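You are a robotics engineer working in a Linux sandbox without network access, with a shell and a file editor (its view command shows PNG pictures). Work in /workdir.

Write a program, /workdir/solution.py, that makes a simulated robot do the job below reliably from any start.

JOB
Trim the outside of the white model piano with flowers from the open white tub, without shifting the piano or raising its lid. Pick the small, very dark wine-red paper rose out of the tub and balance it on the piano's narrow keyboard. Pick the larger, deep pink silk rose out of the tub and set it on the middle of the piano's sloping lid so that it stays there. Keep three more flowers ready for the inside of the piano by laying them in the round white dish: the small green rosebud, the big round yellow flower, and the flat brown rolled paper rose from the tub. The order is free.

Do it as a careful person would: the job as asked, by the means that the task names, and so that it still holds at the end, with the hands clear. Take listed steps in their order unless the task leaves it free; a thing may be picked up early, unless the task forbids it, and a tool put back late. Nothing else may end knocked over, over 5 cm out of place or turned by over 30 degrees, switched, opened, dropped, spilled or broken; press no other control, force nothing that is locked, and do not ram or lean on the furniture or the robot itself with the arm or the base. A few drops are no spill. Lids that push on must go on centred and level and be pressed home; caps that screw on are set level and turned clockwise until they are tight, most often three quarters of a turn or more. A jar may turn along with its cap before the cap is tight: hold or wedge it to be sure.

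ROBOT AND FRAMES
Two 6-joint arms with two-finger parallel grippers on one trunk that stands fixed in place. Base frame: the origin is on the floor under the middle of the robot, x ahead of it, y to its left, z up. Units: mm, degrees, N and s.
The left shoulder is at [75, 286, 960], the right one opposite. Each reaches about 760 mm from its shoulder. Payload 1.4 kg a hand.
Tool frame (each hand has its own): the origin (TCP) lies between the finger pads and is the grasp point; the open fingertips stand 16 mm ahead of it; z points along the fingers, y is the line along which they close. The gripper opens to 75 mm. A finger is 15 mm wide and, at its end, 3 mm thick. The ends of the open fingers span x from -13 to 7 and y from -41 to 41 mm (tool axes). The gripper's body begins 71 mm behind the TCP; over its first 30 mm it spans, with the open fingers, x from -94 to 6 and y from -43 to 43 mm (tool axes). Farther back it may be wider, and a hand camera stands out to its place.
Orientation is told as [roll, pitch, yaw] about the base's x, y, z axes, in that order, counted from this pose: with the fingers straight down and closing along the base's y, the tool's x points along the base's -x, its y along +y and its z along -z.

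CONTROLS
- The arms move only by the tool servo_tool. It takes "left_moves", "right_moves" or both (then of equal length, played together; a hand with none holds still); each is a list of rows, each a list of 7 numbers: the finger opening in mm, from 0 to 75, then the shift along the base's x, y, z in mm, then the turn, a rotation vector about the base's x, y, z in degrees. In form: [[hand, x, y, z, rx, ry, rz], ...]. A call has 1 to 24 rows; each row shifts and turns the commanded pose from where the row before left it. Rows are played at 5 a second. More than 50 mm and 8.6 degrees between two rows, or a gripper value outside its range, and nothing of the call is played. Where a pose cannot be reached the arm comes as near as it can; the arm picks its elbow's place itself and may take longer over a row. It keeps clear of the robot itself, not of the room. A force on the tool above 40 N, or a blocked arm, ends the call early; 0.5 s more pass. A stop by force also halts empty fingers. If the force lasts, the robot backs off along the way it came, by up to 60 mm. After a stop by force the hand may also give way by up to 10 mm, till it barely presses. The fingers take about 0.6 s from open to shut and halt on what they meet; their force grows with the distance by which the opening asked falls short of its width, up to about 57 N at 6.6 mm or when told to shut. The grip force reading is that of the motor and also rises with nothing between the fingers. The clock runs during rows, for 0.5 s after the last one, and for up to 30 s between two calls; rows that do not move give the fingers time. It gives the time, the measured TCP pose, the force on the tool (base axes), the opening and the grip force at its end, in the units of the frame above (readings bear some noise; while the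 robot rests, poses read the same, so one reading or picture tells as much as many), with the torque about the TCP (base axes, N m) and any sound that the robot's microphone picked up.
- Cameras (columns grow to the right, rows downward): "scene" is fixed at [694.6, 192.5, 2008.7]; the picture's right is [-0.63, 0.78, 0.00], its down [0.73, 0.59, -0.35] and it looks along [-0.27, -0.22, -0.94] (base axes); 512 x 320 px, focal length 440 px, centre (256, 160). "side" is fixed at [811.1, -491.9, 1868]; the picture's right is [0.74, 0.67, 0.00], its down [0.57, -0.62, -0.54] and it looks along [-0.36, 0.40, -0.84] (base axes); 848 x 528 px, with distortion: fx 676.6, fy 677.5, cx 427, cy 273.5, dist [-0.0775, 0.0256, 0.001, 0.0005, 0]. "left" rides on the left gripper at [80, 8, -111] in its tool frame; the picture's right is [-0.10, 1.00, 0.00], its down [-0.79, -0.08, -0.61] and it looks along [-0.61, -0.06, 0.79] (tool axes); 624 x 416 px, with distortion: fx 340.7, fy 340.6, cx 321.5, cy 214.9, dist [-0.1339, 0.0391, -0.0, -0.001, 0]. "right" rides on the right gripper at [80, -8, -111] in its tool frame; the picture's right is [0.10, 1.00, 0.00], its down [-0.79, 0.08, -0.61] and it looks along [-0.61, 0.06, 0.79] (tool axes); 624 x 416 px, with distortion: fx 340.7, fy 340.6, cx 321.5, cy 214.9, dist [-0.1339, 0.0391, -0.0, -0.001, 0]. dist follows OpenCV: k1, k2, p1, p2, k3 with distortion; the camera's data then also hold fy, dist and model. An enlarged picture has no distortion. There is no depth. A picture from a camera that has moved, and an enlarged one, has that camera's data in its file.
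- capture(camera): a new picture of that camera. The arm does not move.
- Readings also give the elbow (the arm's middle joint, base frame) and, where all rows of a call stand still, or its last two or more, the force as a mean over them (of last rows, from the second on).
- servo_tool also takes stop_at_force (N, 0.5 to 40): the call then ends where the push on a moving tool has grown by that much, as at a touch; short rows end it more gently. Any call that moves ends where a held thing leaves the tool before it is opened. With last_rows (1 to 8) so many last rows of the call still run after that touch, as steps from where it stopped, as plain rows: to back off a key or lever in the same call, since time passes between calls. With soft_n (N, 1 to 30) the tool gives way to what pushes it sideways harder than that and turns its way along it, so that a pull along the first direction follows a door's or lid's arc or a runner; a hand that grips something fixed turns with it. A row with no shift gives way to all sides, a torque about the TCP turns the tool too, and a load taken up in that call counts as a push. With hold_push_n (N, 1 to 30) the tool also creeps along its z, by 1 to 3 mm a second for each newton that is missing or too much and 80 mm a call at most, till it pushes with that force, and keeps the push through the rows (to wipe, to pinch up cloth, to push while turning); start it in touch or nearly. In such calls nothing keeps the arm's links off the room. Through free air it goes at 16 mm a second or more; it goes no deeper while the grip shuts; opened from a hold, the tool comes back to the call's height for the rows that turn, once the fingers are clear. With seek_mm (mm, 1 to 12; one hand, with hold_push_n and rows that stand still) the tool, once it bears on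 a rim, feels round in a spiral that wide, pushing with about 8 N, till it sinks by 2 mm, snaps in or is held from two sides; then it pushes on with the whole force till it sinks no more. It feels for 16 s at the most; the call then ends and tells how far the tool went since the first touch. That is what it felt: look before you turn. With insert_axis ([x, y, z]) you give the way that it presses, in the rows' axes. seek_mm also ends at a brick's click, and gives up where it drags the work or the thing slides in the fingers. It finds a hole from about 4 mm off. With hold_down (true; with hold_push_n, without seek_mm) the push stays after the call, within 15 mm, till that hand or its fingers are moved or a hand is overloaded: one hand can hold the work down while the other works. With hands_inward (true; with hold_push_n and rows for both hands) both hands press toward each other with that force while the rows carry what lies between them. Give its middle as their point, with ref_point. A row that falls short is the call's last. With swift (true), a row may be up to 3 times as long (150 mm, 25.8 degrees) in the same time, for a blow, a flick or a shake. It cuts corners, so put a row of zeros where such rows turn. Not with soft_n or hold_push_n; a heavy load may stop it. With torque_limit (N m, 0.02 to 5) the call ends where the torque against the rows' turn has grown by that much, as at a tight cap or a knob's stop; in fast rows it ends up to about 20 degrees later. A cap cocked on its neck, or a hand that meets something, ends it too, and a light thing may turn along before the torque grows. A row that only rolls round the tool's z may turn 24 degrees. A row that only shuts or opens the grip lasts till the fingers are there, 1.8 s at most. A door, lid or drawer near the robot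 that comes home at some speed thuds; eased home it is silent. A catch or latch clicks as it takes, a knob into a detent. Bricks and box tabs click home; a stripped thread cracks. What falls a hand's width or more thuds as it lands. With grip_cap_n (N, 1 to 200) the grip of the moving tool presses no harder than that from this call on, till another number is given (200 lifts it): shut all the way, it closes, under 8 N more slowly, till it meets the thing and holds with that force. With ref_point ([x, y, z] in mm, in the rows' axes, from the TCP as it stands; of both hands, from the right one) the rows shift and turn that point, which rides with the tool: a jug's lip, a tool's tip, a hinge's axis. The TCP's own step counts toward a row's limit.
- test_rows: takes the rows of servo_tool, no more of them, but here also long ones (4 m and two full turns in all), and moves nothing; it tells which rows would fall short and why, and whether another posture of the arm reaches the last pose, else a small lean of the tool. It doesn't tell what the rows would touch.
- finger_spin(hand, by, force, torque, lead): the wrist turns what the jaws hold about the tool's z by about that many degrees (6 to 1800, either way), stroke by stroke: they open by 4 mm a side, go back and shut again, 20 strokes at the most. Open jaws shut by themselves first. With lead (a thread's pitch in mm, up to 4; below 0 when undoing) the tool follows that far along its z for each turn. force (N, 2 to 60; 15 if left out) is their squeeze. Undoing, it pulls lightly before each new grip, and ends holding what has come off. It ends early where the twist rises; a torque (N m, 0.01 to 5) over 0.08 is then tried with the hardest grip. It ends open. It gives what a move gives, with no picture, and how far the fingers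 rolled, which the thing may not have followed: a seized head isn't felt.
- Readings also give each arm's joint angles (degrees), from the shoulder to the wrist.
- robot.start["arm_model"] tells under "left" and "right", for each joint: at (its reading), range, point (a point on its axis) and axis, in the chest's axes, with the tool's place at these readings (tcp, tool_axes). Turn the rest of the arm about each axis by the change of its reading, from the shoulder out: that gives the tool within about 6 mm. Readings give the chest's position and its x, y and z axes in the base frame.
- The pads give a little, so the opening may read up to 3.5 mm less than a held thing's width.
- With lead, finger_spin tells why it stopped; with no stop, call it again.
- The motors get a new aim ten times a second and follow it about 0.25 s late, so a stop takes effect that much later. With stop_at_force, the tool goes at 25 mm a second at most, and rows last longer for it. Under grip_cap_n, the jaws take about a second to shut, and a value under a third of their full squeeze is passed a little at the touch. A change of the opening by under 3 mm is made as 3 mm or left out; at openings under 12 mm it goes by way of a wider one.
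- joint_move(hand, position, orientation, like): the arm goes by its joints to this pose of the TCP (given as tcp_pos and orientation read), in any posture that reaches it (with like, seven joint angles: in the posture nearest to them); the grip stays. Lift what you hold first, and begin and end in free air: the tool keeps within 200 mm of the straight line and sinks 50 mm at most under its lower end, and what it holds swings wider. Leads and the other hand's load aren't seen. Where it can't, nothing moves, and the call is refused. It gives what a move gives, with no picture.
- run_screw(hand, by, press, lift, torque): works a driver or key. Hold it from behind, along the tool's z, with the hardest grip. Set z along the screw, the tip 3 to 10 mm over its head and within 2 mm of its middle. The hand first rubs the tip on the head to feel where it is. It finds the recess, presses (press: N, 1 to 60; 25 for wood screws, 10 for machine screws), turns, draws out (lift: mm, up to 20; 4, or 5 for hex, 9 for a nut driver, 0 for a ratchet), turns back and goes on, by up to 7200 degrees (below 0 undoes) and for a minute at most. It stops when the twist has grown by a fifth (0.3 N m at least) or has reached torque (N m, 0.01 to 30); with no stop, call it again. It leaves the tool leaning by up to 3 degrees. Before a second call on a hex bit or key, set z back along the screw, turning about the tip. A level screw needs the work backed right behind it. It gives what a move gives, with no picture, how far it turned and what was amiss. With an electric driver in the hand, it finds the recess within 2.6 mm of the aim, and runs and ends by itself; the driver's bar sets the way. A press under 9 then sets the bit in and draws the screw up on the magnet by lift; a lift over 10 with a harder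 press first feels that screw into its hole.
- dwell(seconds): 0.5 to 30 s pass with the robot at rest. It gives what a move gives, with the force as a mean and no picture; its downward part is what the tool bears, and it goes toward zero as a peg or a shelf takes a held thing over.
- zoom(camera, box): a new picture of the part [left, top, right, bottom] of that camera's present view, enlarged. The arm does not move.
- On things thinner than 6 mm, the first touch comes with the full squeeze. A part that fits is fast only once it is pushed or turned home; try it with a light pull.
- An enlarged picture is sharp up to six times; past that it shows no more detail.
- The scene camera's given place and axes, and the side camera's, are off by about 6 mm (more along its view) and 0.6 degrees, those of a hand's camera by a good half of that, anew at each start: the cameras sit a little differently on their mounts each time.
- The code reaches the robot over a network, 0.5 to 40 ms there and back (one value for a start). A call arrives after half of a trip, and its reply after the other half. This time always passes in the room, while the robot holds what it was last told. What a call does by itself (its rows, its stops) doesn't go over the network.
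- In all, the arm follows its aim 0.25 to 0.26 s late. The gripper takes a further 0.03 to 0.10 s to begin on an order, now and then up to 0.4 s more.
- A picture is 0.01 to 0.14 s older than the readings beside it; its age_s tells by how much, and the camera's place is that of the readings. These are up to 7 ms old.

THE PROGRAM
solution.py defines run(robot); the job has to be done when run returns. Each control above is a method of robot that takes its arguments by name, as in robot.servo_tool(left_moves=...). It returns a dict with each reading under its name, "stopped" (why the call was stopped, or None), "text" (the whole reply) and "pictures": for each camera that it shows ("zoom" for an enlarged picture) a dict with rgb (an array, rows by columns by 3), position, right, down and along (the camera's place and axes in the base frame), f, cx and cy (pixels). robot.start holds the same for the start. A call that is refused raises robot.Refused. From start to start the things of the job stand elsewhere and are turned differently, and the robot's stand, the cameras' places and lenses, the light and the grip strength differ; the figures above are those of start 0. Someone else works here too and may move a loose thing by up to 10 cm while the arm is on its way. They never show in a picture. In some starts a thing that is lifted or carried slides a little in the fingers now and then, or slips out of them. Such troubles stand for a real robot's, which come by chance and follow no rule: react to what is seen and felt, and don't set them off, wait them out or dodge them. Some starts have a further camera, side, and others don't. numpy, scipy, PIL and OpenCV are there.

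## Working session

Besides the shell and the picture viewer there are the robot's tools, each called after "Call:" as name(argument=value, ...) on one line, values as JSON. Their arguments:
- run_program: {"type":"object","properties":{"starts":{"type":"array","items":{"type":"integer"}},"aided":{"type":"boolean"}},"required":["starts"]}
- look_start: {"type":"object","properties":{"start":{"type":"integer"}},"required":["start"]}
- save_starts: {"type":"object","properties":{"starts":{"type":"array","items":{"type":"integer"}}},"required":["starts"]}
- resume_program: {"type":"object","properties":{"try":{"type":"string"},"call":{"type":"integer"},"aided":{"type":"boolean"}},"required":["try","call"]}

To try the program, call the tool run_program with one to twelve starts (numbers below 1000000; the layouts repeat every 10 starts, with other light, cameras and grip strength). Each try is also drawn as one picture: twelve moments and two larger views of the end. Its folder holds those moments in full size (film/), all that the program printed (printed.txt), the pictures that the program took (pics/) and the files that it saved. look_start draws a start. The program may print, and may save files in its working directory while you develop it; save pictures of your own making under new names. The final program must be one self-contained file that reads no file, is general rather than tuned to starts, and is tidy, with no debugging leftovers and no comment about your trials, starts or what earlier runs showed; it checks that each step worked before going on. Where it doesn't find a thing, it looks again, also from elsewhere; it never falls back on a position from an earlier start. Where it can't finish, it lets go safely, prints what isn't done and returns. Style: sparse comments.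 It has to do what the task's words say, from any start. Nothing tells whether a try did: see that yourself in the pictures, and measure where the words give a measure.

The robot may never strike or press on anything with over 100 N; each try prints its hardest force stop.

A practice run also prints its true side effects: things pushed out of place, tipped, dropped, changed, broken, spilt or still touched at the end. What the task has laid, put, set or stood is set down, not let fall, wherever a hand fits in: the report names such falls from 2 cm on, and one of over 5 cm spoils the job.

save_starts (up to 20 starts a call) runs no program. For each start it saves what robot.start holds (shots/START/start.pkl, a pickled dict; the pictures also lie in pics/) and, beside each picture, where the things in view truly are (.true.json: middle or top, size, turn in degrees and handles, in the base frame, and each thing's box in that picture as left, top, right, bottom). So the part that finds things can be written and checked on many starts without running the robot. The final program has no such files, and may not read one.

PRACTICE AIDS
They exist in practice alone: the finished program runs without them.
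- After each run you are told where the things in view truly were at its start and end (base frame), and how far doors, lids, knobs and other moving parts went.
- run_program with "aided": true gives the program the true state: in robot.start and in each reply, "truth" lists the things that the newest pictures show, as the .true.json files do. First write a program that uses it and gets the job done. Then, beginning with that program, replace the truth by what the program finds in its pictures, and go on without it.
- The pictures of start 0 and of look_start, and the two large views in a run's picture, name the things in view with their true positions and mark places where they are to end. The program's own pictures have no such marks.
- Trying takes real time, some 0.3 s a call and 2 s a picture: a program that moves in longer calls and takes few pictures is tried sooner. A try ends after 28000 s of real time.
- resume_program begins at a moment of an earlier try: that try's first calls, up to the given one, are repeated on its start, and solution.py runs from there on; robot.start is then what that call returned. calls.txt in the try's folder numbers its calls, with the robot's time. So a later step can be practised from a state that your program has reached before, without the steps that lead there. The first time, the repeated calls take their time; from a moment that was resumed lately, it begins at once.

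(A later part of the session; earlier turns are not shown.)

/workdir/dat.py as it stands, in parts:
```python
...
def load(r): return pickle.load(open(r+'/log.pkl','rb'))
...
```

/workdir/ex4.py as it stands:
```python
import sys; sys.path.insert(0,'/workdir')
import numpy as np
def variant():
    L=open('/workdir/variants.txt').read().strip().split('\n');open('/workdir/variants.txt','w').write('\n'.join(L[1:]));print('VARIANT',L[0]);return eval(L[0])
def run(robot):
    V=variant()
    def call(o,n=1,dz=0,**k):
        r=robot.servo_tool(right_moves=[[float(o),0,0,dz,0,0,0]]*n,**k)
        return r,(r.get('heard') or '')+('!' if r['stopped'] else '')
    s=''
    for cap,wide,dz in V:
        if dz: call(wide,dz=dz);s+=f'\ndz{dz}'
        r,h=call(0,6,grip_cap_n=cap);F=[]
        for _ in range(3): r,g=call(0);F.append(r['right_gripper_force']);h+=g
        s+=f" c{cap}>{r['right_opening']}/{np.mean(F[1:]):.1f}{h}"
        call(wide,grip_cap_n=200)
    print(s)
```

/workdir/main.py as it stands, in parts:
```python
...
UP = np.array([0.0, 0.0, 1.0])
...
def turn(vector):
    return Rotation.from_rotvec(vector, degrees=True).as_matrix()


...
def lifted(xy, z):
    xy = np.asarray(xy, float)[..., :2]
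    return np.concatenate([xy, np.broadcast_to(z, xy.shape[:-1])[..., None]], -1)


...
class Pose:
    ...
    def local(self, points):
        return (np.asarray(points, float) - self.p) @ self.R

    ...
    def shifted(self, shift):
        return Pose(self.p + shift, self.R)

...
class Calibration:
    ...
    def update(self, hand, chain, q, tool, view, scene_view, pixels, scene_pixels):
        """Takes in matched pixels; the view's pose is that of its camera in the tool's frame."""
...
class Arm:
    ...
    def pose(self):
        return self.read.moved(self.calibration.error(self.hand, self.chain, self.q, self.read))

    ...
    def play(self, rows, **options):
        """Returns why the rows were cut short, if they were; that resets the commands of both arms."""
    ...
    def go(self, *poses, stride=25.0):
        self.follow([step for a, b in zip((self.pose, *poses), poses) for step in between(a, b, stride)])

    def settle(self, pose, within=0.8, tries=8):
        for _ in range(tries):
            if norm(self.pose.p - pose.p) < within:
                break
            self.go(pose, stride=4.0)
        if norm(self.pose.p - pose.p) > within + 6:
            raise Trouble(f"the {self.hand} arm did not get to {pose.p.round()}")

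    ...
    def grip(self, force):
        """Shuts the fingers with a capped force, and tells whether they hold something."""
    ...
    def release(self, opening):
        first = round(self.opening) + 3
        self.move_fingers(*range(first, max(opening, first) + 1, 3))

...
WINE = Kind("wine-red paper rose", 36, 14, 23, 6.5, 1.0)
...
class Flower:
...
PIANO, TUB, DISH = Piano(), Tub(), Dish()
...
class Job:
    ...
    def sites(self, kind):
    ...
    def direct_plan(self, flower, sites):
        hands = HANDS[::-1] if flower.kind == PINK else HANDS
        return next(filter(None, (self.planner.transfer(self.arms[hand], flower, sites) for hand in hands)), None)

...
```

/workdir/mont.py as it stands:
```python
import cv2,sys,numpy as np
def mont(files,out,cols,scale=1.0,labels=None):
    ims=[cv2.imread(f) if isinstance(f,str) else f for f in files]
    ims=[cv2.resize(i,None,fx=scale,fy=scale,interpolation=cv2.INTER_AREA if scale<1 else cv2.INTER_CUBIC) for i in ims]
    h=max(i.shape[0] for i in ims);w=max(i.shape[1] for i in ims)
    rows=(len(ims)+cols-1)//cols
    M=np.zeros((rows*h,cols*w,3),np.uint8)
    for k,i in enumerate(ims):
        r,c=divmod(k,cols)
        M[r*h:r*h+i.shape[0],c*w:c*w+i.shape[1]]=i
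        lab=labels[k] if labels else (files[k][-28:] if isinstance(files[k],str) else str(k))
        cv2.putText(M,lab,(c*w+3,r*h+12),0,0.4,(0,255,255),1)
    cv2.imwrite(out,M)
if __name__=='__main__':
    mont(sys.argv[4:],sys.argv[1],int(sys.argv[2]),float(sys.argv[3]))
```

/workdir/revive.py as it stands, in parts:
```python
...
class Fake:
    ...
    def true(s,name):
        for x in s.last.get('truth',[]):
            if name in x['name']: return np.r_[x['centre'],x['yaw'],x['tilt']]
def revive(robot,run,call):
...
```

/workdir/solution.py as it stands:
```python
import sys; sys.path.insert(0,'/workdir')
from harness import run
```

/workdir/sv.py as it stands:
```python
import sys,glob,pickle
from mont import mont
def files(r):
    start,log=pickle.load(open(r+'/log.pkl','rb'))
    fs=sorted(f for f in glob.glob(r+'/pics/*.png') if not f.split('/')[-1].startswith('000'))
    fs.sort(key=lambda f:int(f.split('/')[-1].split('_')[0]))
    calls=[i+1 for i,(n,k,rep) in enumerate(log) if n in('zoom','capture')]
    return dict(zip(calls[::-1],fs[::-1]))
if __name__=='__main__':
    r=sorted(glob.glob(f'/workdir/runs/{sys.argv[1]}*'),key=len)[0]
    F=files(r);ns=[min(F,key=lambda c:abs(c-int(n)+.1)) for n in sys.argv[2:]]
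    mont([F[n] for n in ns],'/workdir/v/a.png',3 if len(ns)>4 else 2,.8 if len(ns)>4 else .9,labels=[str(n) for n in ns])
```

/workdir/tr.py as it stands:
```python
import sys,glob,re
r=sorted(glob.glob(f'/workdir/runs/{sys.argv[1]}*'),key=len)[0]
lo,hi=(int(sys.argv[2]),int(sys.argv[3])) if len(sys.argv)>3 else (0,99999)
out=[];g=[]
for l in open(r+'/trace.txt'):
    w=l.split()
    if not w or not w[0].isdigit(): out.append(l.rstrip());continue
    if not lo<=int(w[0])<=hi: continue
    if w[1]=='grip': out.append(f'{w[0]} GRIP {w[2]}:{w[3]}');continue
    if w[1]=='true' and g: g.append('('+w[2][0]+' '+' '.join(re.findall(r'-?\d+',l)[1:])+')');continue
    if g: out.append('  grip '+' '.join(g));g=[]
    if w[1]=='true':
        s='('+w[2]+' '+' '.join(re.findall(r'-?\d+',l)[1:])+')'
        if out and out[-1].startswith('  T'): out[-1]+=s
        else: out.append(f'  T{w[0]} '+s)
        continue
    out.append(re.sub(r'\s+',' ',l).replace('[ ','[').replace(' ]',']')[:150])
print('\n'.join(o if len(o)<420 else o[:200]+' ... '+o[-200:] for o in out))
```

Call:
run_program(starts=[20,21,22,23,24,25,27,29], aided=true)

```text
start 20: the program ran to its end; ended at 551 s after 369 calls; force stops 0; side effects: none; picture: runs/077_start20/film.png
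truly, at the start (base frame, mm): wine-red paper rose middle [584.0, -74.0, 775.0], turned -90.0 degrees; piano keyboard top [483.0, 47.0, 821.0], turned -60.0 degrees; pink silk rose middle [510.0, -100.0, 778.0], turned -90.0 degrees; piano lid top top [592.0, 135.0, 873.0], turned -60.0 degrees; green rosebud middle [377.0, 18.0, 773.0], turned -36.0 degrees; trinket dish middle [329.0, -153.0, 772.0], turned -173.0 degrees; yellow ranunculus middle [309.0, 85.0, 775.0], turned -179.0 degrees; rolled paper rose middle [584.0, -127.0, 771.0], turned -90.0 degrees; tall support block middle [520.0, 68.0, 853.0], turned -60.0 degrees; black tub lid middle [380.0, 260.0, 762.0], turned -90.0 degrees; piano lid middle [564.0, 113.0, 873.0], turned to 11.9 degrees (shut 12.0, open 96.0); model piano middle [570.0, 100.0, 808.0], turned -60.0 degrees; flower tub middle [530.0, -100.0, 789.0], turned -90.0 degrees; tall support block middle [625.0, 129.0, 853.0], turned -60.0 degrees; glass mixing mat middle [613.0, 318.0, 762.0], turned -90.0 degrees
truly, at the end (base frame, mm): wine-red paper rose middle [480.0, 47.0, 835.0], turned -56.0 degrees; piano keyboard top [483.0, 47.0, 821.0], turned -60.0 degrees; pink silk rose middle [585.0, 135.0, 887.0], turned -105.0 degrees; piano lid top top [592.0, 135.0, 873.0], turned -60.0 degrees; green rosebud middle [307.0, -152.0, 779.0], turned 125.0 degrees; trinket dish middle [330.0, -153.0, 772.0], turned -174.0 degrees; yellow ranunculus middle [343.0, -148.0, 782.0], turned 16.0 degrees; rolled paper rose middle [319.0, -177.0, 776.0], turned 8.0 degrees; wooden plaque middle [350.0, 600.0, 766.0], turned -90.0 degrees; black tub lid middle [380.0, 260.0, 762.0], turned -90.0 degrees; wooden craft stick middle [350.0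, 700.0, 761.0], turned -90.0 degrees; sanding block middle [350.0, 800.0, 776.0], turned -90.0 degrees
truly, parts that move: piano lid turns from 12 (shut) to 96 (open) degrees: 11.9 at the start, 11.9 to 11.9 on the way, 11.9 at the end
the right arm was stopped in row 18 (right hand): the held thing left the tool; the commanded pose is now the measured one; looking again
the right arm was stopped in row 5 (right hand): the held thing left the tool; the commanded pose is now the measured one; looking again
the right arm was stopped in row 5 (right hand): the held thing left the tool; the commanded pose is now the measured one; looking again
the right arm was stopped in row 8 (right hand): the held thing left the tool; the commanded pose is now the measured one; looking again
the yellow flower is no longer where it was; looking again
the wine-red paper rose is no longer where it was; looking again
the right arm was stopped in row 6 (right hand): the held thing left the tool; the commanded pose is now the measured one; looking again
all five flowers are in place

start 21: the program ran to its end; ended at 286 s after 211 calls; force stops 0; side effects: none; picture: runs/077_start21/film.png
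truly, at the start (base frame, mm): wine-red paper rose middle [534.0, -74.0, 775.0], turned -90.0 degrees; piano keyboard top [433.0, 47.0, 821.0], turned -60.0 degrees; pink silk rose middle [460.0, -100.0, 778.0], turned -90.0 degrees; piano lid top top [542.0, 135.0, 873.0], turned -60.0 degrees; green rosebud middle [316.0, -2.0, 773.0], turned 45.0 degrees; trinket dish middle [280.0, -111.0, 772.0], turned -118.0 degrees; yellow ranunculus middle [304.0, 116.0, 775.0], turned 32.0 degrees; rolled paper rose middle [534.0, -127.0, 771.0], turned -90.0 degrees; tall support block middle [470.0, 68.0, 853.0], turned -60.0 degrees; piano lid middle [514.0, 113.0, 873.0], turned to 11.9 degrees (shut 12.0, open 96.0); flower tub middle [480.0, -100.0, 789.0], turned -90.0 degrees; black tub lid middle [330.0, 260.0, 762.0], turned -90.0 degrees; model piano middle [520.0, 100.0, 808.0], turned -60.0 degrees; tall support block middle [575.0, 129.0, 853.0], turned -60.0 degrees; glass mixing mat middle [563.0, 318.0, 762.0], turned -90.0 degrees
truly, at the end (base frame, mm): wine-red paper rose middle [431.0, 44.0, 834.0], turned -113.0 degrees; piano keyboard top [433.0, 47.0, 821.0], turned -60.0 degrees; pink silk rose middle [534.0, 131.0, 888.0], turned -64.0 degrees; piano lid top top [542.0, 135.0, 873.0], turned -60.0 degrees; green rosebud middle [258.0, -106.0, 781.0], turned -18.0 degrees; trinket dish middle [280.0, -110.0, 772.0], turned -116.0 degrees; yellow ranunculus middle [292.0, -100.0, 783.0], turned 3.0 degrees; rolled paper rose middle [280.0, -132.0, 776.0], turned -11.0 degrees; wooden plaque middle [300.0, 600.0, 766.0], turned -90.0 degrees; black tub lid middle [330.0, 260.0, 762.0], turned -90.0 degrees; wooden craft stick middle [300.0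, 700.0, 761.0], turned -90.0 degrees; low spacer block middle [563.0, 451.0, 768.0], turned -97.0 degrees; sanding block middle [300.0, 800.0, 776.0], turned -90.0 degrees; glass mixing mat middle [563.0, 318.0, 762.0], turned -90.0 degrees
truly, parts that move: piano lid turns from 12 (shut) to 96 (open) degrees: 11.9 at the start, 11.9 to 11.9 on the way, 11.9 at the end
all five flowers are in place

start 22: the program ran to its end; ended at 373 s after 278 calls; force stops 0; side effects: spare flower was dropped, not set down; wine-red paper rose was let fall 6 cm into its place; picture: runs/077_start22/film.png
truly, at the start (base frame, mm): wine-red paper rose middle [584.0, -74.0, 775.0], turned -90.0 degrees; piano keyboard top [483.0, 47.0, 821.0], turned -60.0 degrees; pink silk rose middle [510.0, -100.0, 778.0], turned -90.0 degrees; piano lid top top [592.0, 135.0, 873.0], turned -60.0 degrees; green rosebud middle [385.0, -13.0, 773.0], turned 98.0 degrees; trinket dish middle [334.0, -121.0, 772.0], turned -123.0 degrees; yellow ranunculus middle [355.0, 51.0, 775.0], turned 101.0 degrees; rolled paper rose middle [584.0, -127.0, 771.0], turned -90.0 degrees; tall support block middle [520.0, 68.0, 853.0], turned -60.0 degrees; piano lid middle [564.0, 113.0, 873.0], turned to 11.9 degrees (shut 12.0, open 96.0); black tub lid middle [380.0, 260.0, 762.0], turned -90.0 degrees; model piano middle [570.0, 100.0, 808.0], turned -60.0 degrees; flower tub middle [530.0, -100.0, 789.0], turned -90.0 degrees; tall support block middle [625.0, 129.0, 853.0], turned -60.0 degrees; glass mixing mat middle [613.0, 318.0, 762.0], turned -90.0 degrees
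truly, at the end (base frame, mm): wine-red paper rose middle [482.0, 43.0, 834.0], turned 145.0 degrees; piano keyboard top [483.0, 46.0, 821.0], turned -60.0 degrees; pink silk rose middle [584.0, 130.0, 888.0], turned -65.0 degrees; piano lid top top [592.0, 135.0, 873.0], turned -60.0 degrees; green rosebud middle [314.0, -115.0, 781.0], turned 32.0 degrees; trinket dish middle [335.0, -122.0, 772.0], turned -123.0 degrees; yellow ranunculus middle [348.0, -114.0, 783.0], turned 45.0 degrees; rolled paper rose middle [330.0, -144.0, 776.0], turned -19.0 degrees; wooden plaque middle [350.0, 600.0, 766.0], turned -90.0 degrees; black tub lid middle [380.0, 260.0, 762.0], turned -90.0 degrees; wooden craft stick middle [350.0, 700.0, 761.0], turned -90.0 degrees; sanding block middle [350.0, 800.0, 776.0], turned -90.0 degrees; low spacer block middle [613.0, 451.0, 768.0], turned -97.0 degrees
truly, parts that move: piano lid turns from 12 (shut) to 96 (open) degrees: 11.9 at the start, 11.9 to 11.9 on the way, 11.9 at the end
all five flowers are in place

start 23: the program ran to its end; ended at 292 s after 220 calls; force stops 0; side effects: none; picture: runs/077_start23/film.png
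truly, at the start (base frame, mm): wine-red paper rose middle [584.0, -74.0, 775.0], turned -90.0 degrees; piano keyboard top [483.0, 47.0, 821.0], turned -60.0 degrees; pink silk rose middle [510.0, -100.0, 778.0], turned -90.0 degrees; piano lid top top [592.0, 135.0, 873.0], turned -60.0 degrees; green rosebud middle [382.0, 13.0, 773.0], turned 127.0 degrees; trinket dish middle [359.0, -128.0, 772.0], turned 2.0 degrees; yellow ranunculus middle [354.0, 131.0, 775.0], turned 149.0 degrees; rolled paper rose middle [584.0, -127.0, 771.0], turned -90.0 degrees; tall support block middle [520.0, 68.0, 853.0], turned -60.0 degrees; black tub lid middle [380.0, 260.0, 762.0], turned -90.0 degrees; piano lid middle [564.0, 113.0, 873.0], turned to 11.9 degrees (shut 12.0, open 96.0); model piano middle [570.0, 100.0, 808.0], turned -60.0 degrees; flower tub middle [530.0, -100.0, 789.0], turned -90.0 degrees; tall support block middle [625.0, 129.0, 853.0], turned -60.0 degrees; glass mixing mat middle [613.0, 318.0, 762.0], turned -90.0 degrees
truly, at the end (base frame, mm): wine-red paper rose middle [482.0, 46.0, 833.0], turned -123.0 degrees; piano keyboard top [483.0, 47.0, 821.0], turned -60.0 degrees; pink silk rose middle [586.0, 134.0, 887.0], turned -66.0 degrees; piano lid top top [592.0, 135.0, 873.0], turned -60.0 degrees; green rosebud middle [339.0, -118.0, 781.0], turned 56.0 degrees; trinket dish middle [359.0, -128.0, 772.0], turned 2.0 degrees; yellow ranunculus middle [375.0, -124.0, 783.0], turned 111.0 degrees; rolled paper rose middle [354.0, -150.0, 776.0], turned -20.0 degrees; wooden plaque middle [350.0, 600.0, 766.0], turned -90.0 degrees; black tub lid middle [380.0, 260.0, 762.0], turned -90.0 degrees; wooden craft stick middle [350.0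, 700.0, 761.0], turned -90.0 degrees; sanding block middle [350.0, 800.0, 776.0], turned -90.0 degrees; low spacer block middle [613.0, 451.0, 768.0], turned -97.0 degrees
truly, parts that move: piano lid turns from 12 (shut) to 96 (open) degrees: 11.9 at the start, 11.9 to 11.9 on the way, 11.9 at the end
all five flowers are in place

start 24: the program ran to its end; ended at 325 s after 253 calls; force stops 0; side effects: none; picture: runs/077_start24/film.png
truly, at the start (base frame, mm): wine-red paper rose middle [584.0, -74.0, 775.0], turned -90.0 degrees; piano keyboard top [483.0, 47.0, 821.0], turned -60.0 degrees; pink silk rose middle [510.0, -100.0, 778.0], turned -90.0 degrees; piano lid top top [591.0, 135.0, 873.0], turned -60.0 degrees; green rosebud middle [384.0, 1.0, 773.0], turned -168.0 degrees; trinket dish middle [359.0, -110.0, 772.0], turned 179.0 degrees; yellow ranunculus middle [387.0, 122.0, 775.0], turned 103.0 degrees; rolled paper rose middle [584.0, -127.0, 771.0], turned -90.0 degrees; tall support block middle [520.0, 68.0, 853.0], turned -60.0 degrees; black tub lid middle [380.0, 260.0, 762.0], turned -90.0 degrees; piano lid middle [564.0, 113.0, 873.0], turned to 11.9 degrees (shut 12.0, open 96.0); model piano middle [570.0, 100.0, 808.0], turned -60.0 degrees; flower tub middle [530.0, -100.0, 789.0], turned -90.0 degrees; tall support block middle [625.0, 129.0, 853.0], turned -60.0 degrees; glass mixing mat middle [613.0, 318.0, 762.0], turned -90.0 degrees
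truly, at the end (base frame, mm): wine-red paper rose middle [480.0, 45.0, 834.0], turned -113.0 degrees; piano keyboard top [483.0, 47.0, 821.0], turned -60.0 degrees; pink silk rose middle [585.0, 133.0, 887.0], turned -45.0 degrees; piano lid top top [591.0, 135.0, 873.0], turned -60.0 degrees; green rosebud middle [336.0, -103.0, 781.0], turned 126.0 degrees; trinket dish middle [359.0, -110.0, 772.0], turned 179.0 degrees; yellow ranunculus middle [373.0, -106.0, 783.0], turned 124.0 degrees; rolled paper rose middle [356.0, -133.0, 776.0], turned -17.0 degrees; wooden plaque middle [350.0, 600.0, 766.0], turned -90.0 degrees; black tub lid middle [380.0, 260.0, 762.0], turned -90.0 degrees; wooden craft stick middle [350.0, 700.0, 761.0], turned -90.0 degrees; sanding block middle [350.0, 800.0, 776.0], turned -90.0 degrees; low spacer block middle [613.0, 451.0, 768.0], turned -97.0 degrees
truly, parts that move: piano lid turns from 12 (shut) to 96 (open) degrees: 11.9 at the start, 11.9 to 11.9 on the way, 11.9 at the end
all five flowers are in place

start 25: the program ran to its end; ended at 345 s after 245 calls; force stops 0; side effects: none; picture: runs/077_start25/film.png
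truly, at the start (base frame, mm): wine-red paper rose middle [584.0, -24.0, 775.0], turned -90.0 degrees; piano keyboard top [483.0, 97.0, 821.0], turned -60.0 degrees; pink silk rose middle [510.0, -50.0, 778.0], turned -90.0 degrees; piano lid top top [592.0, 185.0, 873.0], turned -60.0 degrees; green rosebud middle [383.0, 61.0, 773.0], turned 60.0 degrees; trinket dish middle [324.0, -99.0, 772.0], turned -73.0 degrees; yellow ranunculus middle [299.0, 61.0, 775.0], turned -12.0 degrees; rolled paper rose middle [584.0, -77.0, 771.0], turned -90.0 degrees; tall support block middle [520.0, 118.0, 853.0], turned -60.0 degrees; piano lid middle [564.0, 163.0, 873.0], turned to 11.9 degrees (shut 12.0, open 96.0); black tub lid middle [380.0, 310.0, 762.0], turned -90.0 degrees; model piano middle [570.0, 150.0, 808.0], turned -60.0 degrees; flower tub middle [530.0, -50.0, 789.0], turned -90.0 degrees; tall support block middle [625.0, 179.0, 853.0], turned -60.0 degrees
truly, at the end (base frame, mm): wine-red paper rose middle [479.0, 97.0, 834.0], turned -111.0 degrees; piano keyboard top [483.0, 97.0, 821.0], turned -60.0 degrees; pink silk rose middle [580.0, 186.0, 886.0], turned -111.0 degrees; piano lid top top [592.0, 185.0, 873.0], turned -60.0 degrees; green rosebud middle [301.0, -95.0, 781.0], turned -8.0 degrees; trinket dish middle [322.0, -100.0, 772.0], turned -73.0 degrees; yellow ranunculus middle [336.0, -91.0, 783.0], turned -42.0 degrees; rolled paper rose middle [315.0, -124.0, 776.0], turned -7.0 degrees; black tub lid middle [380.0, 310.0, 762.0], turned -90.0 degrees; wooden plaque middle [350.0, 650.0, 766.0], turned -90.0 degrees; wooden craft stick middle [350.0, 750.0, 761.0], turned -90.0 degrees
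truly, parts that move: piano lid turns from 12 (shut) to 96 (open) degrees: 11.9 at the start, 11.9 to 11.9 on the way, 11.9 at the end
the pink silk rose is no longer where it was; looking again
all five flowers are in place

start 27: the program ran to its end; ended at 300 s after 232 calls; force stops 0; side effects: none; picture: runs/077_start27/film.png
truly, at the start (base frame, mm): wine-red paper rose middle [584.0, -24.0, 775.0], turned -90.0 degrees; piano keyboard top [483.0, 97.0, 821.0], turned -60.0 degrees; pink silk rose middle [510.0, -50.0, 778.0], turned -90.0 degrees; piano lid top top [592.0, 185.0, 873.0], turned -60.0 degrees; green rosebud middle [394.0, 92.0, 773.0], turned -12.0 degrees; trinket dish middle [337.0, -88.0, 772.0], turned 72.0 degrees; yellow ranunculus middle [334.0, 27.0, 775.0], turned -157.0 degrees; rolled paper rose middle [584.0, -77.0, 771.0], turned -90.0 degrees; tall support block middle [520.0, 118.0, 853.0], turned -60.0 degrees; piano lid middle [564.0, 163.0, 873.0], turned to 11.9 degrees (shut 12.0, open 96.0); black tub lid middle [380.0, 310.0, 762.0], turned -90.0 degrees; model piano middle [570.0, 150.0, 808.0], turned -60.0 degrees; flower tub middle [530.0, -50.0, 789.0], turned -90.0 degrees; tall support block middle [625.0, 179.0, 853.0], turned -60.0 degrees
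truly, at the end (base frame, mm): wine-red paper rose middle [479.0, 96.0, 834.0], turned -106.0 degrees; piano keyboard top [483.0, 97.0, 821.0], turned -60.0 degrees; pink silk rose middle [584.0, 181.0, 888.0], turned -64.0 degrees; piano lid top top [592.0, 185.0, 873.0], turned -60.0 degrees; green rosebud middle [314.0, -84.0, 782.0], turned -84.0 degrees; trinket dish middle [336.0, -89.0, 772.0], turned 73.0 degrees; yellow ranunculus middle [351.0, -85.0, 783.0], turned 179.0 degrees; rolled paper rose middle [330.0, -111.0, 776.0], turned -8.0 degrees; black tub lid middle [380.0, 310.0, 762.0], turned -90.0 degrees; wooden plaque middle [350.0, 650.0, 766.0], turned -90.0 degrees; wooden craft stick middle [350.0, 750.0, 761.0], turned -90.0 degrees
truly, parts that move: piano lid turns from 12 (shut) to 96 (open) degrees: 11.9 at the start, 11.9 to 11.9 on the way, 11.9 at the end
all five flowers are in place

start 29: the program ran to its end; ended at 344 s after 243 calls; force stops 0; side effects: none; picture: runs/077_start29/film.png
truly, at the start (base frame, mm): wine-red paper rose middle [584.0, -124.0, 775.0], turned -90.0 degrees; piano keyboard top [483.0, -3.0, 821.0], turned -60.0 degrees; pink silk rose middle [510.0, -150.0, 778.0], turned -90.0 degrees; piano lid top top [592.0, 85.0, 873.0], turned -60.0 degrees; green rosebud middle [392.0, -55.0, 773.0], turned -53.0 degrees; trinket dish middle [319.0, -156.0, 772.0], turned -170.0 degrees; yellow ranunculus middle [306.0, 37.0, 775.0], turned 39.0 degrees; rolled paper rose middle [584.0, -177.0, 771.0], turned -90.0 degrees; black tub lid middle [380.0, 210.0, 762.0], turned -90.0 degrees; piano lid middle [564.0, 63.0, 873.0], turned to 11.9 degrees (shut 12.0, open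 96.0); model piano middle [570.0, 50.0, 808.0], turned -60.0 degrees; flower tub middle [530.0, -150.0, 789.0], turned -90.0 degrees; tall support block middle [625.0, 79.0, 853.0], turned -60.0 degrees; glass mixing mat middle [613.0, 268.0, 762.0], turned -90.0 degrees
truly, at the end (base frame, mm): wine-red paper rose middle [473.0, 10.0, 833.0], turned -122.0 degrees; piano keyboard top [483.0, -3.0, 821.0], turned -60.0 degrees; pink silk rose middle [578.0, 87.0, 886.0], turned -103.0 degrees; piano lid top top [592.0, 85.0, 873.0], turned -60.0 degrees; green rosebud middle [301.0, -147.0, 781.0], turned -117.0 degrees; trinket dish middle [319.0, -156.0, 772.0], turned -170.0 degrees; yellow ranunculus middle [336.0, -150.0, 783.0], turned 2.0 degrees; rolled paper rose middle [313.0, -175.0, 776.0], turned -17.0 degrees; wooden plaque middle [350.0, 550.0, 766.0], turned -90.0 degrees; wooden craft stick middle [350.0, 650.0, 761.0], turned -90.0 degrees; black tub lid middle [380.0, 210.0, 762.0], turned -90.0 degrees; sanding block middle [350.0, 750.0, 776.0], turned -90.0 degrees; low spacer block middle [613.0, 401.0, 768.0], turned -97.0 degrees
truly, parts that move: piano lid turns from 12 (shut) to 96 (open) degrees: 11.9 at the start, 11.9 to 11.9 on the way, 11.9 at the end
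the pink silk rose was missed; looking again
all five flowers are in place
```

```bash
cd /workdir; python tr.py 077_start22 185 280 | cut -c1-230; echo; python tr.py 077_start29 40 100 | cut -c1-200;  echo; python tr.py 077_start25 40 70 | cut -c1-200
```

```text
195 PLAN wine-red paper rose right (45, 0) 43 bite 6.5 4.1 1.5 [473.8 45.9 822.6] 
199 sighted [2.6 -0.6 -0.4] 
201 sighted [2.7 -0.4 -0.3] 
201 pick 53.0 off [2.3 0.8 1.4] 
203 pick 14 off [-0.3 -1.2 0.8] 
206 pick 0 off [0.3 -0.9 0.] 
  T207 (wine 586 -74 776 -92 8)
208 GRIP 22.4:1.9
208 @ wine true-est [7.7 0.5 -0.1] tilt 8 held [0.2 0. 9.6] 22.4 
  T210 (wine 585 -74 852 -92 8)
211 @ wine true-est [5.8 2. 0.9] tilt 8 sure 0.24 seen 0.0 felt 0 N 2.1 22.4 
  T212 (wine 471 40 868 -116 9)
213 @ wine true-est [6.8 0.2 -0.3] tilt 9 sure 0.8 seen 0.0 felt 0 N 2.0 22.4 
213 keys [0.5 -1.3 0.2] 0.91 
  T214 (wine 472 40 848 -116 8)
214 place 16 off [-0.9 -0.5 -1.2] 
215 @ wine true-est [6.5 0.2 -1.1] tilt 8 sure 0.88 seen 0.0 felt 0 N 2.0 22.4 
215 keys [0.7 -1. 0.2] 0.91 
  T216 (wine 478 46 843 -116 8)(wine 478 45 844 -116 8)(wine 480 47 845 -116 8)(wine 477 44 842 -116 8)(wine 479 46 843 -116 8)
220 place 9 off [2. -0.3 0.3] 
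221 @ wine true-est [6.7 0.6 -0.4] tilt 8 sure 0.95 seen 0.0 felt 0 N 1.7 22.4 
  T222 (wine 480 47 842 -115 11)(pink 584 130 888 -66 12)(wine 479 46 837 -115 11)(wine 480 45 837 -115 11)
224 place 4 off [0.8 0.2 -0.3] 
  T225 (wine 414 38 772 153 22)
238 PLAN wine-red paper rose right (45, 0) 40 bite 6.5 2.6 1.0 [474.4 45.3 822.6] 
242 sighted [-0.6 -0.8 -0.2] 
244 sighted [-0.5 -0.7 -0.2] 
244 pick 35.0 off [0.1 -0.1 -1.] 
248 sighted [-0.7 -0.7 -0.1] 
248 pick 14 off [-0.8 -0.1 -1.4] 
250 sighted [-0.6 -0.5 -0.] 
250 pick 0 off [0.2 0.4 1.6] 
  T252 (wine 414 37 774 147 25)
253 GRIP 20.6:1.9
253 @ wine true-est [6.2 0.7 0.9] tilt 25 held [2.4 0. 8.6] 20.6 
  T255 (wine 412 36 895 147 25)
256 @ wine true-est [6.1 0.5 0.7] tilt 25 sure 0.83 seen -0.4 felt 0 N 1.6 20.6 
  T257 (wine 469 43 872 143 25)
258 @ wine true-est [6.2 1.3 0.5] tilt 25 sure 0.56 seen -0.4 felt 0 N 2.3 20.6 
258 keys [0.9 -1.4 0.4] 0.92 
  T259 (wine 472 41 850 143 25)
259 place 16 off [-0.9 0.2 -0.5] 
260 @ wine true-est [6.6 0.3 0.4] tilt 25 sure 0.82 seen 0.0 felt 0 N 2.3 20.6 
260 keys [0.7 -1.4 0.3] 0.91 
  T261 (wine 478 44 845 143 25)
261 place 9 off [0.2 -0.2 0.4] 
262 @ wine true-est [6.1 1.1 1.2] tilt 25 sure 0.96 seen 0.0 felt 0 N 1.7 20.6 
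  T263 (wine 480 45 841 143 25)(wine 481 44 838 143 25)(wine 481 44 839 143 25)
265 place 4 off [0.1 0.2 0.3] 
  T266 (wine 482 43 834 145 24)
278 PRINT all five flowers are in place 
278 real 433 cpu 77 

41 mount [85.6 5.6 -117.4] 
42 PLAN pink silk rose left (45, 0) 50 bite 9.0 6.5 0.5 [583.2 91.7 874.6] 
46 sighted [-3.2 -1.4 -0.8] 
48 sighted [-2.8 -1.9 -1.] 
48 pick 77.0 off [-0.1 0.8 0.3] 
  T49 (pink 473 -144 778 -90 0)
50 pick 14 off [-0.4 0.5 0.] 
52 pick 0 off [3.4 2.5 -0.7] 
  T53 (wine 584 -123 775 -91 0)(pink 473 -142 778 -91 0)(rolled 583 -176 771 -91 0)(tub 529 -149 789 -91 0)(wine 582 -124 775 -90 0)(pink 465 -145 778 -84 0)(rolled 582 -177 771 -90 0)(tub 527 -150 78
57 GRIP 0.0:33.3
  T58 (wine 582 -123 775 -90 0)(pink 465 -144 778 -84 0)(rolled 581 -176 771 -91 0)(tub 527 -149 789 -90 0)
59 PRINT the pink silk rose was missed; looking again 
69 PLAN pink silk rose left (30, -6) 53 bite 9.0 15.8 2.0 [583.2 91.6 874.6] 
76 pick 35.0 off [0.8 -1.5 -0.5] 
80 pick 14 off [-0.7 -1. 0.3] 
  T83 (wine 580 -122 775 -91 0)(pink 463 -143 778 -84 0)(rolled 579 -175 771 -91 0)(tub 525 -148 789 -91 0)(pink 463 -142 778 -84 0)(wine 579 -121 775 -91 0)(pink 462 -141 778 -85 0)(rolled 578 -175 7
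90 pick 0 off [-1.3 -0.5 -0.6] 
  T91 (wine 578 -120 775 -91 0)(pink 460 -140 778 -86 0)(rolled 576 -173 771 -92 0)(tub 522 -145 789 -91 0)(pink 460 -143 778 -88 0)(pink 460 -142 778 -88 0)
96 GRIP 33.4:2.1
96 @ pink true-est [-6.1 -6.4 -1.4] tilt 0 held [-0.3 -0. 7.4] 33.4 
  T98 (pink 460 -143 853 -88 6)
99 @ pink true-est [-7.1 -6.4 -3.] tilt 6 sure 0.13 seen 0.0 felt 0 N 2.2 33.4 
  T100 (pink 579 86 922 -103 12)

41 mount [79.3 10.7 -113.7] 
42 PLAN pink silk rose left (30, 0) 59 bite 9.0 2.2 1.1 [590.3 179.8 873.9] 
46 sighted [1.2 -0.7 -0.2] 
  T47 (pink 460 -55 778 -90 0)
49 sighted None 
51 PRINT the pink silk rose is no longer where it was; looking again 
61 PLAN pink silk rose left (20, 0) 61 bite 9.0 8.3 1.5 [590.2 179.6 873.9] 
68 pick 35.0 off [-2.1 -1.7 -1.2] 
```

```bash
cd /workdir && python tr.py 077_start20 | grep -A1 'PRINT\|PLAN\|STOPPED\|GRIP' | grep -v '^--\|pick\|sighted' | cut -c1-150
```

```text
42 PLAN pink silk rose left (45, 0) 59 bite 9.0 5.2 0.8 [598.6 130.5 872.6] 
57 GRIP 35.7:2.0
57 @ pink true-est [-12.8 3.2 0.6] tilt 0 held [-0.7 -0. 7.3] 35.7 
76 PLAN rolled paper rose right (30, 0) 32 bite 3.0 7.8 7.2 [331.3 -176.6 767.4] 
88 GRIP 23.2:5.6
88 @ rolled true-est [-10.4 7.9 1.1] tilt 0 held [-1.7 0. 10.7] 23.2 
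109 PLAN green rosebud right (15, 0) 39 bite 8.0 1.7 5.6 [319.3 -146.6 767.4] 
123 GRIP 23.6:1.1
123 @ green true-est [-10. 2.3 0.6] tilt 0 held [1.2 -0. 8.1] 23.6 
127 STOPPED stopped in row 18 (right hand): the held thing left the tool; the commanded pose is now the measured one 
  T127 (green 321 -152 779 110 102)(rolled 322 -177 776 0 0)
128 PRINT the right arm was stopped in row 18 (right hand): the held thing left the tool; the commanded pose is now the measured one; looking again 
137 PLAN green rosebud right (10, 0) 43 bite 8.0 6.0 5.7 [319.3 -146.6 767.4] 
149 GRIP 25.1:1.2
149 @ green true-est [-6.5 0.6 -1.4] tilt 102 held [0.5 -0. 7.7] 25.1 
151 STOPPED stopped in row 5 (right hand): the held thing left the tool; the commanded pose is now the measured one 
  T151 (green 314 -150 779 130 102)(rolled 321 -177 776 6 0)
152 PRINT the right arm was stopped in row 5 (right hand): the held thing left the tool; the commanded pose is now the measured one; looking again 
162 PLAN green rosebud right (5, -6) 46 bite 8.0 8.3 6.2 [316.3 -149.6 767.4] 
173 GRIP 27.4:1.3
173 @ green true-est [-7.1 1.9 -1.5] tilt 102 held [0.1 0. 7.9] 27.4 
192 PLAN yellow flower right (0, 0) 53 bite 9.5 1.7 5.7 [352.3 -149.6 767.6] 
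206 GRIP 36.5:1.4
206 @ yellow true-est [-8.5 1.5 1.1] tilt 0 held [0.4 -0. 6.6] 36.5 
210 STOPPED stopped in row 5 (right hand): the held thing left the tool; the commanded pose is now the measured one 
  T210 (yellow 315 5 776 -157 37)
211 PRINT the right arm was stopped in row 5 (right hand): the held thing left the tool; the commanded pose is now the measured one; looking again 
220 PLAN yellow flower right (0, 0) 59 bite 9.5 4.2 7.4 [352.3 -149.6 767.6] 
231 GRIP 36.5:0.8
231 @ yellow true-est [-8.5 1.8 2.1] tilt 37 held [0.3 0. 5.1] 36.5 
235 STOPPED stopped in row 8 (right hand): the held thing left the tool; the commanded pose is now the measured one 
  T235 (green 306 -152 779 128 102)(yellow 338 -152 781 117 161)
236 PRINT the right arm was stopped in row 8 (right hand): the held thing left the tool; the commanded pose is now the measured one; looking again 
245 PLAN yellow flower right (0, 0) 59 bite 7.5 8.4 6.3 [352.3 -146.6 768.6] 
248 PRINT the yellow flower is no longer where it was; looking again 
257 PLAN wine-red paper rose right (45, 0) 43 bite 6.5 3.7 1.6 [491.5 44.8 820.4] 
  T259 (wine 507 -90 775 -86 12)(wine 500 -91 775 -85 22)
261 PRINT the wine-red paper rose is no longer where it was; looking again 
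271 PLAN wine-red paper rose right (45, 0) 41 bite 6.5 6.0 1.2 [491.5 44.8 820.4] 
285 GRIP 19.4:3.4
285 @ wine true-est [-10.3 3.4 1.1] tilt 21 held [2.3 0. 9.7] 19.4 
311 PLAN yellow flower right (5, 0) 56 bite 9.5 8.9 8.1 [352.3 -146.6 768.6] 
323 GRIP 39.1:1.0
323 @ yellow true-est [-3.9 4.6 -0.9] tilt 161 held [-0.2 0. 5.9] 39.1 
325 STOPPED stopped in row 6 (right hand): the held thing left the tool; the commanded pose is now the measured one 
  T325 (green 306 -153 779 128 105)(yellow 331 -135 783 77 168)(rolled 319 -177 776 9 0)
326 PRINT the right arm was stopped in row 6 (right hand): the held thing left the tool; the commanded pose is now the measured one; looking again 
335 PLAN yellow flower right (0, 0) 51 bite 7.5 13.2 5.4 [352.3 -149.6 767.6] 
351 GRIP 35.7:1.9
351 @ yellow true-est [-9.5 1.3 1.1] tilt 168 held [-0.3 -0. 6.7] 35.7 
369 PRINT all five flowers are in place 
369 real 648 cpu 151 
```

```bash
cd /workdir && sed -n 218,228p runs/077_start22/calls.txt | cut -c1-330; python - <<'E'
import pickle,numpy as np
np.set_printoptions(suppress=True,precision=1,linewidth=200)
s,log=pickle.load(open('runs/077_start22/log.pkl','rb'))
for i in range(210,227):
    n,k,r=log[i]
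    t={x['name']:x for x in r.get('truth',[])}
    w=t.get('wine-red paper rose');p=t.get('piano keyboard top') or t.get('piano keyboard')
    print(i+1,n,r.get('right_tcp_pos'),r.get('right_ft_force'),r.get('right_opening'),w and (w['centre'],w['yaw'],w['tilt']),p and p.get('centre'))
print(w);print([x['name'] for x in log[222][2]['truth']])
E
python sv.py 077_start22 211 213 215 221
```

```text
218 297.9 s servo_tool
219 299.1 s servo_tool
220 300.2 s servo_tool
221 300.2 s zoom
222 301.8 s servo_tool
223 302.9 s servo_tool
224 304.1 s servo_tool
225 306.0 s servo_tool
226 308.4 s servo_tool
227 314.0 s servo_tool
228 315.1 s servo_tool
211 zoom None None None ([585.0, -74.0, 852.0], -92.0, 8) None
212 servo_tool [462.5, 46.5, 885.2] [-3.1, -2.4, 1.4] 22.4 ([471.0, 40.0, 868.0], -116.0, 9) None
213 zoom None None None ([471.0, 40.0, 868.0], -116.0, 9) None
214 servo_tool [463.4, 47.3, 865.9] [-0.1, -2.0, 1.3] 22.4 ([472.0, 40.0, 848.0], -116.0, 8) None
215 zoom None None None ([472.0, 40.0, 848.0], -116.0, 8) None
216 servo_tool [471.0, 50.9, 860.9] [-4.0, -2.5, 1.0] 22.4 ([478.0, 46.0, 843.0], -116.0, 8) None
217 servo_tool [469.3, 52.3, 862.2] [3.6, 3.3, -1.1] 22.4 ([478.0, 45.0, 844.0], -116.0, 8) None
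218 servo_tool [472.0, 52.2, 862.9] [-2.1, -1.5, 1.6] 22.4 ([480.0, 47.0, 845.0], -116.0, 8) None
219 servo_tool [467.5, 51.1, 859.6] [-0.9, -3.0, 0.7] 22.4 ([477.0, 44.0, 842.0], -116.0, 8) None
220 servo_tool [471.5, 51.1, 860.6] [-2.9, -2.6, 0.7] 22.4 ([479.0, 46.0, 843.0], -116.0, 8) None
221 zoom None None None ([479.0, 46.0, 843.0], -116.0, 8) None
222 servo_tool [472.9, 52.1, 859.2] [-0.1, 0.6, 2.1] 22.4 ([480.0, 47.0, 842.0], -115.0, 11) None
223 servo_tool [472.0, 51.3, 854.1] [-2.3, -1.6, 1.6] 22.4 ([479.0, 46.0, 837.0], -115.0, 11) None
224 servo_tool [473.3, 50.8, 855.3] [2.5, 3.4, -0.4] 22.4 ([480.0, 45.0, 837.0], -115.0, 11) None
225 servo_tool [472.4, 50.3, 854.4] [0.6, 2.6, -1.3] 43.3 ([414.0, 38.0, 772.0], 153.0, 22) None
226 servo_tool [460.9, 45.9, 887.6] [3.1, 2.6, -1.1] 43.3 ([414.0, 38.0, 772.0], 153.0, 22) None
227 servo_tool [205.8, -455.8, 995.1] [-0.5, 0.6, 0.2] 43.3 ([414.0, 38.0, 772.0], 153.0, 22) None
{'name': 'wine-red paper rose', 'centre': [414.0, 38.0, 772.0], 'size': [27.0, 33.0, 23.0], 'yaw': 153.0, 'tilt': 22, 'foot_top_z': [754.0, 790.0]}
['wine-red paper rose', 'piano keyboard', 'pink silk rose', 'piano lid top', 'green rosebud', 'trinket dish', 'yellow ranunculus', 'rolled paper rose', 'tall support block', 'model piano', 'piano lid', 'flower tub', 'tall support block', 'black tub lid', 'wooden plaque', 'large wooden heart']
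```

View /workdir/v/a.png

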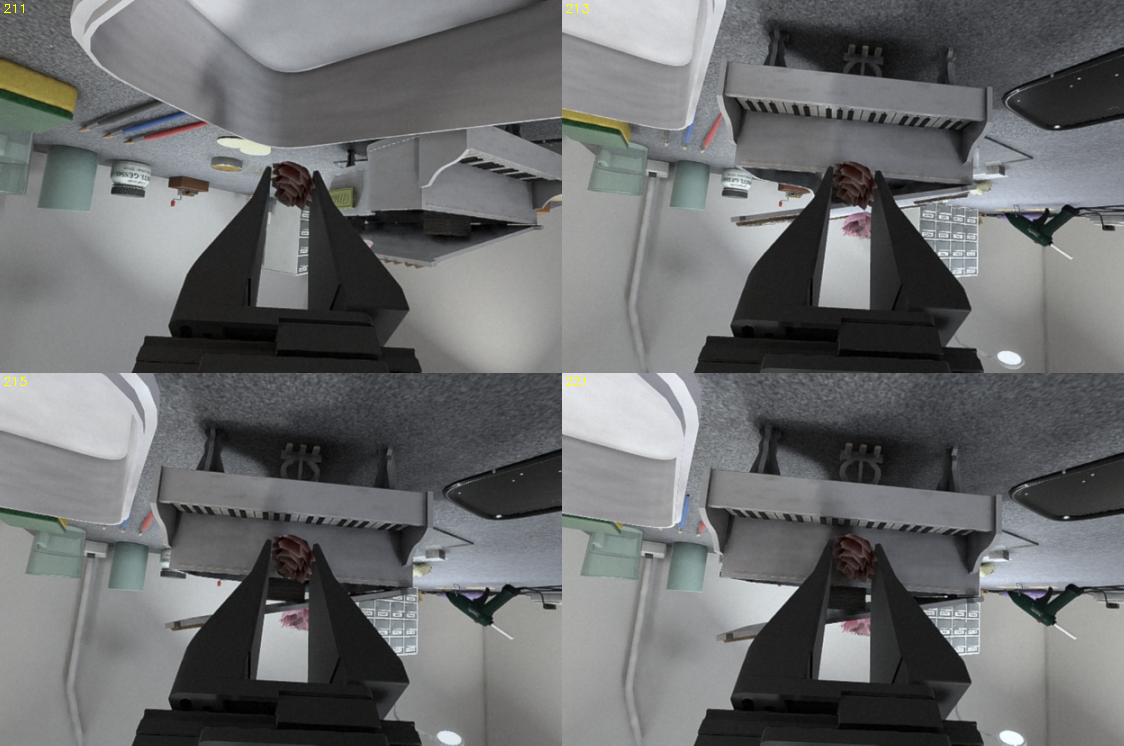

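```bash
cd /workdir && cat revive.py; cat ex8.py | head -60; cat variants.txt; python - <<'E'
import pickle
s,log=pickle.load(open('runs/077_start22/log.pkl','rb'))
print([x for x in log[222][2]['truth'] if 'keyboard' in x['name']])
E
```

```text
import pickle,glob,numpy as np
import main
from main import *
np.set_printoptions(suppress=True,precision=1,linewidth=200)
main.trace=lambda *w:None
class Fake:
    def __init__(s,robot,start): s.r=robot;s.start=start;s.last={}
    def __getattr__(s,n):
        def f(**k):
            s.last=getattr(s.r,n)(**k);return s.last
        return f
    def true(s,name):
        for x in s.last.get('truth',[]):
            if name in x['name']: return np.r_[x['centre'],x['yaw'],x['tilt']]
def revive(robot,run,call):
    start,log=pickle.load(open(glob.glob(f'/workdir/runs/{run}*')[0]+'/log.pkl','rb'))
    f=Fake(robot,start);job=Job(f)
    for n,k,rep in log[:call]:
        if n=='servo_tool':
            for h,a in job.arms.items():
                for row in k.get(h+'_moves',[]): a.command=a.command.moved(np.array(row[1:]));a.opening=row[0]
                a.note(rep)
                if rep['stopped']: a.command=a.read
    return job,f
import sys,pickle; sys.path.insert(0,'/workdir')
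import numpy as np, main
from main import *
from ex4 import variant
main.trace=lambda *w:None
class A2(Arm):
    thr,cross,half,gain,clip=0.08,0,1,0.6,0.5
    def follow(self, poses):
        q, command, rows = self.q, self.command, []
        for pose in poses:
            goal = self.joints(pose, q)
            heading = np.clip((goal - q) / self.thr, -1, 1)
            aim = goal + self.lead.mean(0) + self.urge*heading * (self.lead[1] - self.lead[0]) / 2
            aim = self.chain.forward(np.clip(aim, *(self.chain.limits + [0.3, -0.3]).T))[0]
            step = command.step_to(aim)
            count = int(max(norm(step[:3]) / 48, norm(step[3:]) / 8.2)) + 1
            rows += [[self.asked, *(step / count).tolist()]] * count
            q, command = goal, aim
        self.command = command
        self.play(rows + [[self.asked] + [0.0] * 6] * 2);self.n+=1
        pushed = np.abs(heading) == 1
        side = (heading[pushed] > 0).astype(int)
        e=self.gain * np.clip(q - self.q, -self.clip, self.clip)[pushed]
        self.lead[side, pushed] += e; self.lead[1-side, pushed] += self.cross*e
        self.lead = np.clip(self.lead, np.outer([-1, 1], self.FRICTION) - 1, np.outer([-1, 1], self.FRICTION) + 1)
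        self.low=min(self.low,self.pose.p[2]-poses[-1].p[2])
    def settle(self,pose,within,tries=6):
        prev=None;self.urge=1
        for _ in range(tries):
            e=pose.p-self.pose.p
            if norm(e)<within: break
            if prev is not None and e@prev<-0.4*prev@prev: self.urge*=self.half
            prev=e
            if self.cart:
                step=np.r_[np.clip(e*self.cart,-6,6),0,0,0];self.command=self.command.moved(step);self.play([[self.asked,*step.tolist()],[self.asked]+[0.]*6]);self.n+=1
                self.low=min(self.low,self.pose.p[2]-pose.p[2])
            else: self.go(pose,stride=4)
        self.urge=1
def run(robot):
    V=variant()
    cal=Calibration(760);arms={h:A2(robot,h,cal) for h in HANDS}
    for h,a in arms.items(): a.urge=1;a.n=0;a.low=0;a.cart=0;a.other=a;a.go(Survey.PARK[h])
    for h,P in V['poses']:
        a=arms[h];base=at(*P);a.go(at([300,base.p[1]+(100 if h=='left' else 0),1000],0),at([base.p[0]-60,base.p[1],960],*P[1:]))
        print(h,P,a.joints(base)[2].round())
        for name,opt in V['opts'].items():
            a.__dict__.update(dict(thr=0.08,cross=0,half=1,gain=0.6,clip=0.5,cart=0),**opt);rng=np.random.default_rng(1);R=[]
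            for k in range(V['n']):
                a.lead=np.outer([-1,1],a.FRICTION)
                g=base.shifted([*rng.uniform(-15,15,2),0]);a.go(g.shifted([-30,30,70]),g.shifted([0,0,55]));n=a.n
                for hh,w in ((35,3),(14,2),(0,1.2)):
                    a.low=0;a.go(g.shifted(UP*hh),stride=8);a.settle(g.shifted(UP*hh),w)
                e=a.pose.p-g.p;R.append([a.n-n,norm(e),abs(e[2]),-a.low])
            print('  ',name,np.mean(R,0).round(1),np.max(R,0).round(1))
        a.go(at([base.p[0]-60,base.p[1],960],*P[1:]),at([300,base.p[1]+(100 if h=='left' else 0),1000],0),Survey.PARK[h])
dict(n=5,poses=[('left',([480,-60,880],-35,30)),('left',([570,130,935],-18,27)),('right',([560,-100,880],30,25))],opts=dict(v0={},half=dict(half=0.6),thr=dict(thr=0.25),cross=dict(cross=0.7,gain=0.5,clip=1),cart=dict(cart=1.3)))
[{'name': 'piano keyboard', 'top': [483.0, 47.0, 821.0], 'size': [140.0, 26.0], 'yaw': -60.0}]
```

```bash
cd /workdir && cat ex4.py | head -12; cat > ex9.py <<'E'
import sys,pickle; sys.path.insert(0,'/workdir')
from revive import *
def run(robot):
    V=eval(open('/workdir/variants.txt').read());rng=np.random.default_rng(V['seed'])
    job,f=revive(robot,'077_start22',213);f.Refused=robot.Refused
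    d=pickle.load(open('/workdir/runs/077_start22/job.pkl','rb'));s=job.survey;s.calibration.__dict__.update(d['cal']);B=job.bench;B.table=s.calibration.table
    for h,a in job.arms.items(): a.mount=d['mount'][h]
    a=job.arms['right'];a.asked=0.;a.width=a.opening
    a.play([[0.]*7]);off=np.array([6.6,.3,-.3])
    def piano():
        k=[x for x in f.last['truth'] if x['name']=='piano keyboard'][0];R=turn([0,0,k['yaw']])
        return Pose(np.array(k['top'])+R@[0,12,-61]-off,R)
    def wine(): return f.true('wine')[:3]-off,f.true('wine')[4]
    P=piano();B.places={PIANO:P,TUB:Pose(np.array([530,-100,760.])-off,np.eye(3)),DISH:Pose(np.array([335,-122,760.])-off,np.eye(3))}
    R0=a.pose.R;away=-P.R[:,1];mid=a.pose.local(wine()[0]);rest=12.5;res={};E=[]
    for n in range(V['n']):
      for cond in V['conds']:
        y,h,mode=cond
        R=turn(P.R[:,0]*rng.uniform(-8,8))@turn([0,0,rng.uniform(-10,10)])@R0
        spot=P([0,y,61+rest]);T=lambda hh,out:Pose(spot+UP*hh+away*out-R@mid,R)
        a.go(T(35,10));e=[]
        for hh,out in {'line':((17,7),(11,4.5),(6,2.3),(h+1.5,0.7),(h,0)),'ell':((17,7),(10,5),(h+3,3.5),(h,2),(h,0))}[mode]:
            a.go(T(hh,out),stride=3);e.append((a.pose.p-T(hh,out).p)@P.R)
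        E.append(e);p0,t0=wine();a.release(43);p1,t1=wine();P=piano()
        l0,l1=P.local(p0),P.local(p1);fell=l1[2]<60
        res.setdefault(cond,[]).append(f'{l0[1]:.0f},{l0[2]-61:.0f},{t0:.0f}>'+('FELL' if fell else f'{l1[1]:.0f},{t1:.0f}'))
        if fell or t1>45:
            a.go(a.pose.shifted(UP*40+away*15))
            if fell:
                fl=Flower(WINE,lifted(p1,B.table+11.5),np.eye(2)*14**2);pl=job.direct_plan(fl,job.sites(WINE))
                if pl is None or t1>45: print('end',l1,t1);break
                g=pl.grasp;a.go(*pl.approach,g.hover);a.go(g.pose,stride=6);a.settle(g.pose,1.2);a.grip(1.0);mid=a.pose.local(wine()[0]);rest=12.5;a.go(*pl.carry);continue
            a.go(a.pose.shifted(-UP*25-away*10))
        g=Pose(p1-R0@[0.5,0,9.5],R0);a.go(g,stride=3);a.settle(g,1.5,3)
        if not a.grip(1.0): print('miss');break
        mid=a.pose.local(wine()[0]);rest=wine()[0][2]-P.p[2]-61
        a.go(a.pose.shifted(UP*12+away*3),stride=4)
      else: continue
      break
    for c,r in res.items(): print(c,' '.join(r))
    E=np.array(E);print('mean',E.mean(0)[:,1:].T,'sd',E.std(0)[:,1:].T,sep='\n');print(piano().p+off)
E
echo "dict(seed=1,n=10,conds=[(-15.5,0,'line'),(-15.5,1.5,'line'),(-13.5,1,'ell'),(-17.5,1,'line'),(-15.5,4,'line')])" > variants.txt; echo "import sys; sys.path.insert(0,'/workdir')
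from ex9 import run" > solution.py
```

```text
import sys; sys.path.insert(0,'/workdir')
import numpy as np
def variant():
    L=open('/workdir/variants.txt').read().strip().split('\n');open('/workdir/variants.txt','w').write('\n'.join(L[1:]));print('VARIANT',L[0]);return eval(L[0])
def run(robot):
    V=variant()
    def call(o,n=1,dz=0,**k):
        r=robot.servo_tool(right_moves=[[float(o),0,0,dz,0,0,0]]*n,**k)
        return r,(r.get('heard') or '')+('!' if r['stopped'] else '')
    s=''
    for cap,wide,dz in V:
        if dz: call(wide,dz=dz);s+=f'\ndz{dz}'
```

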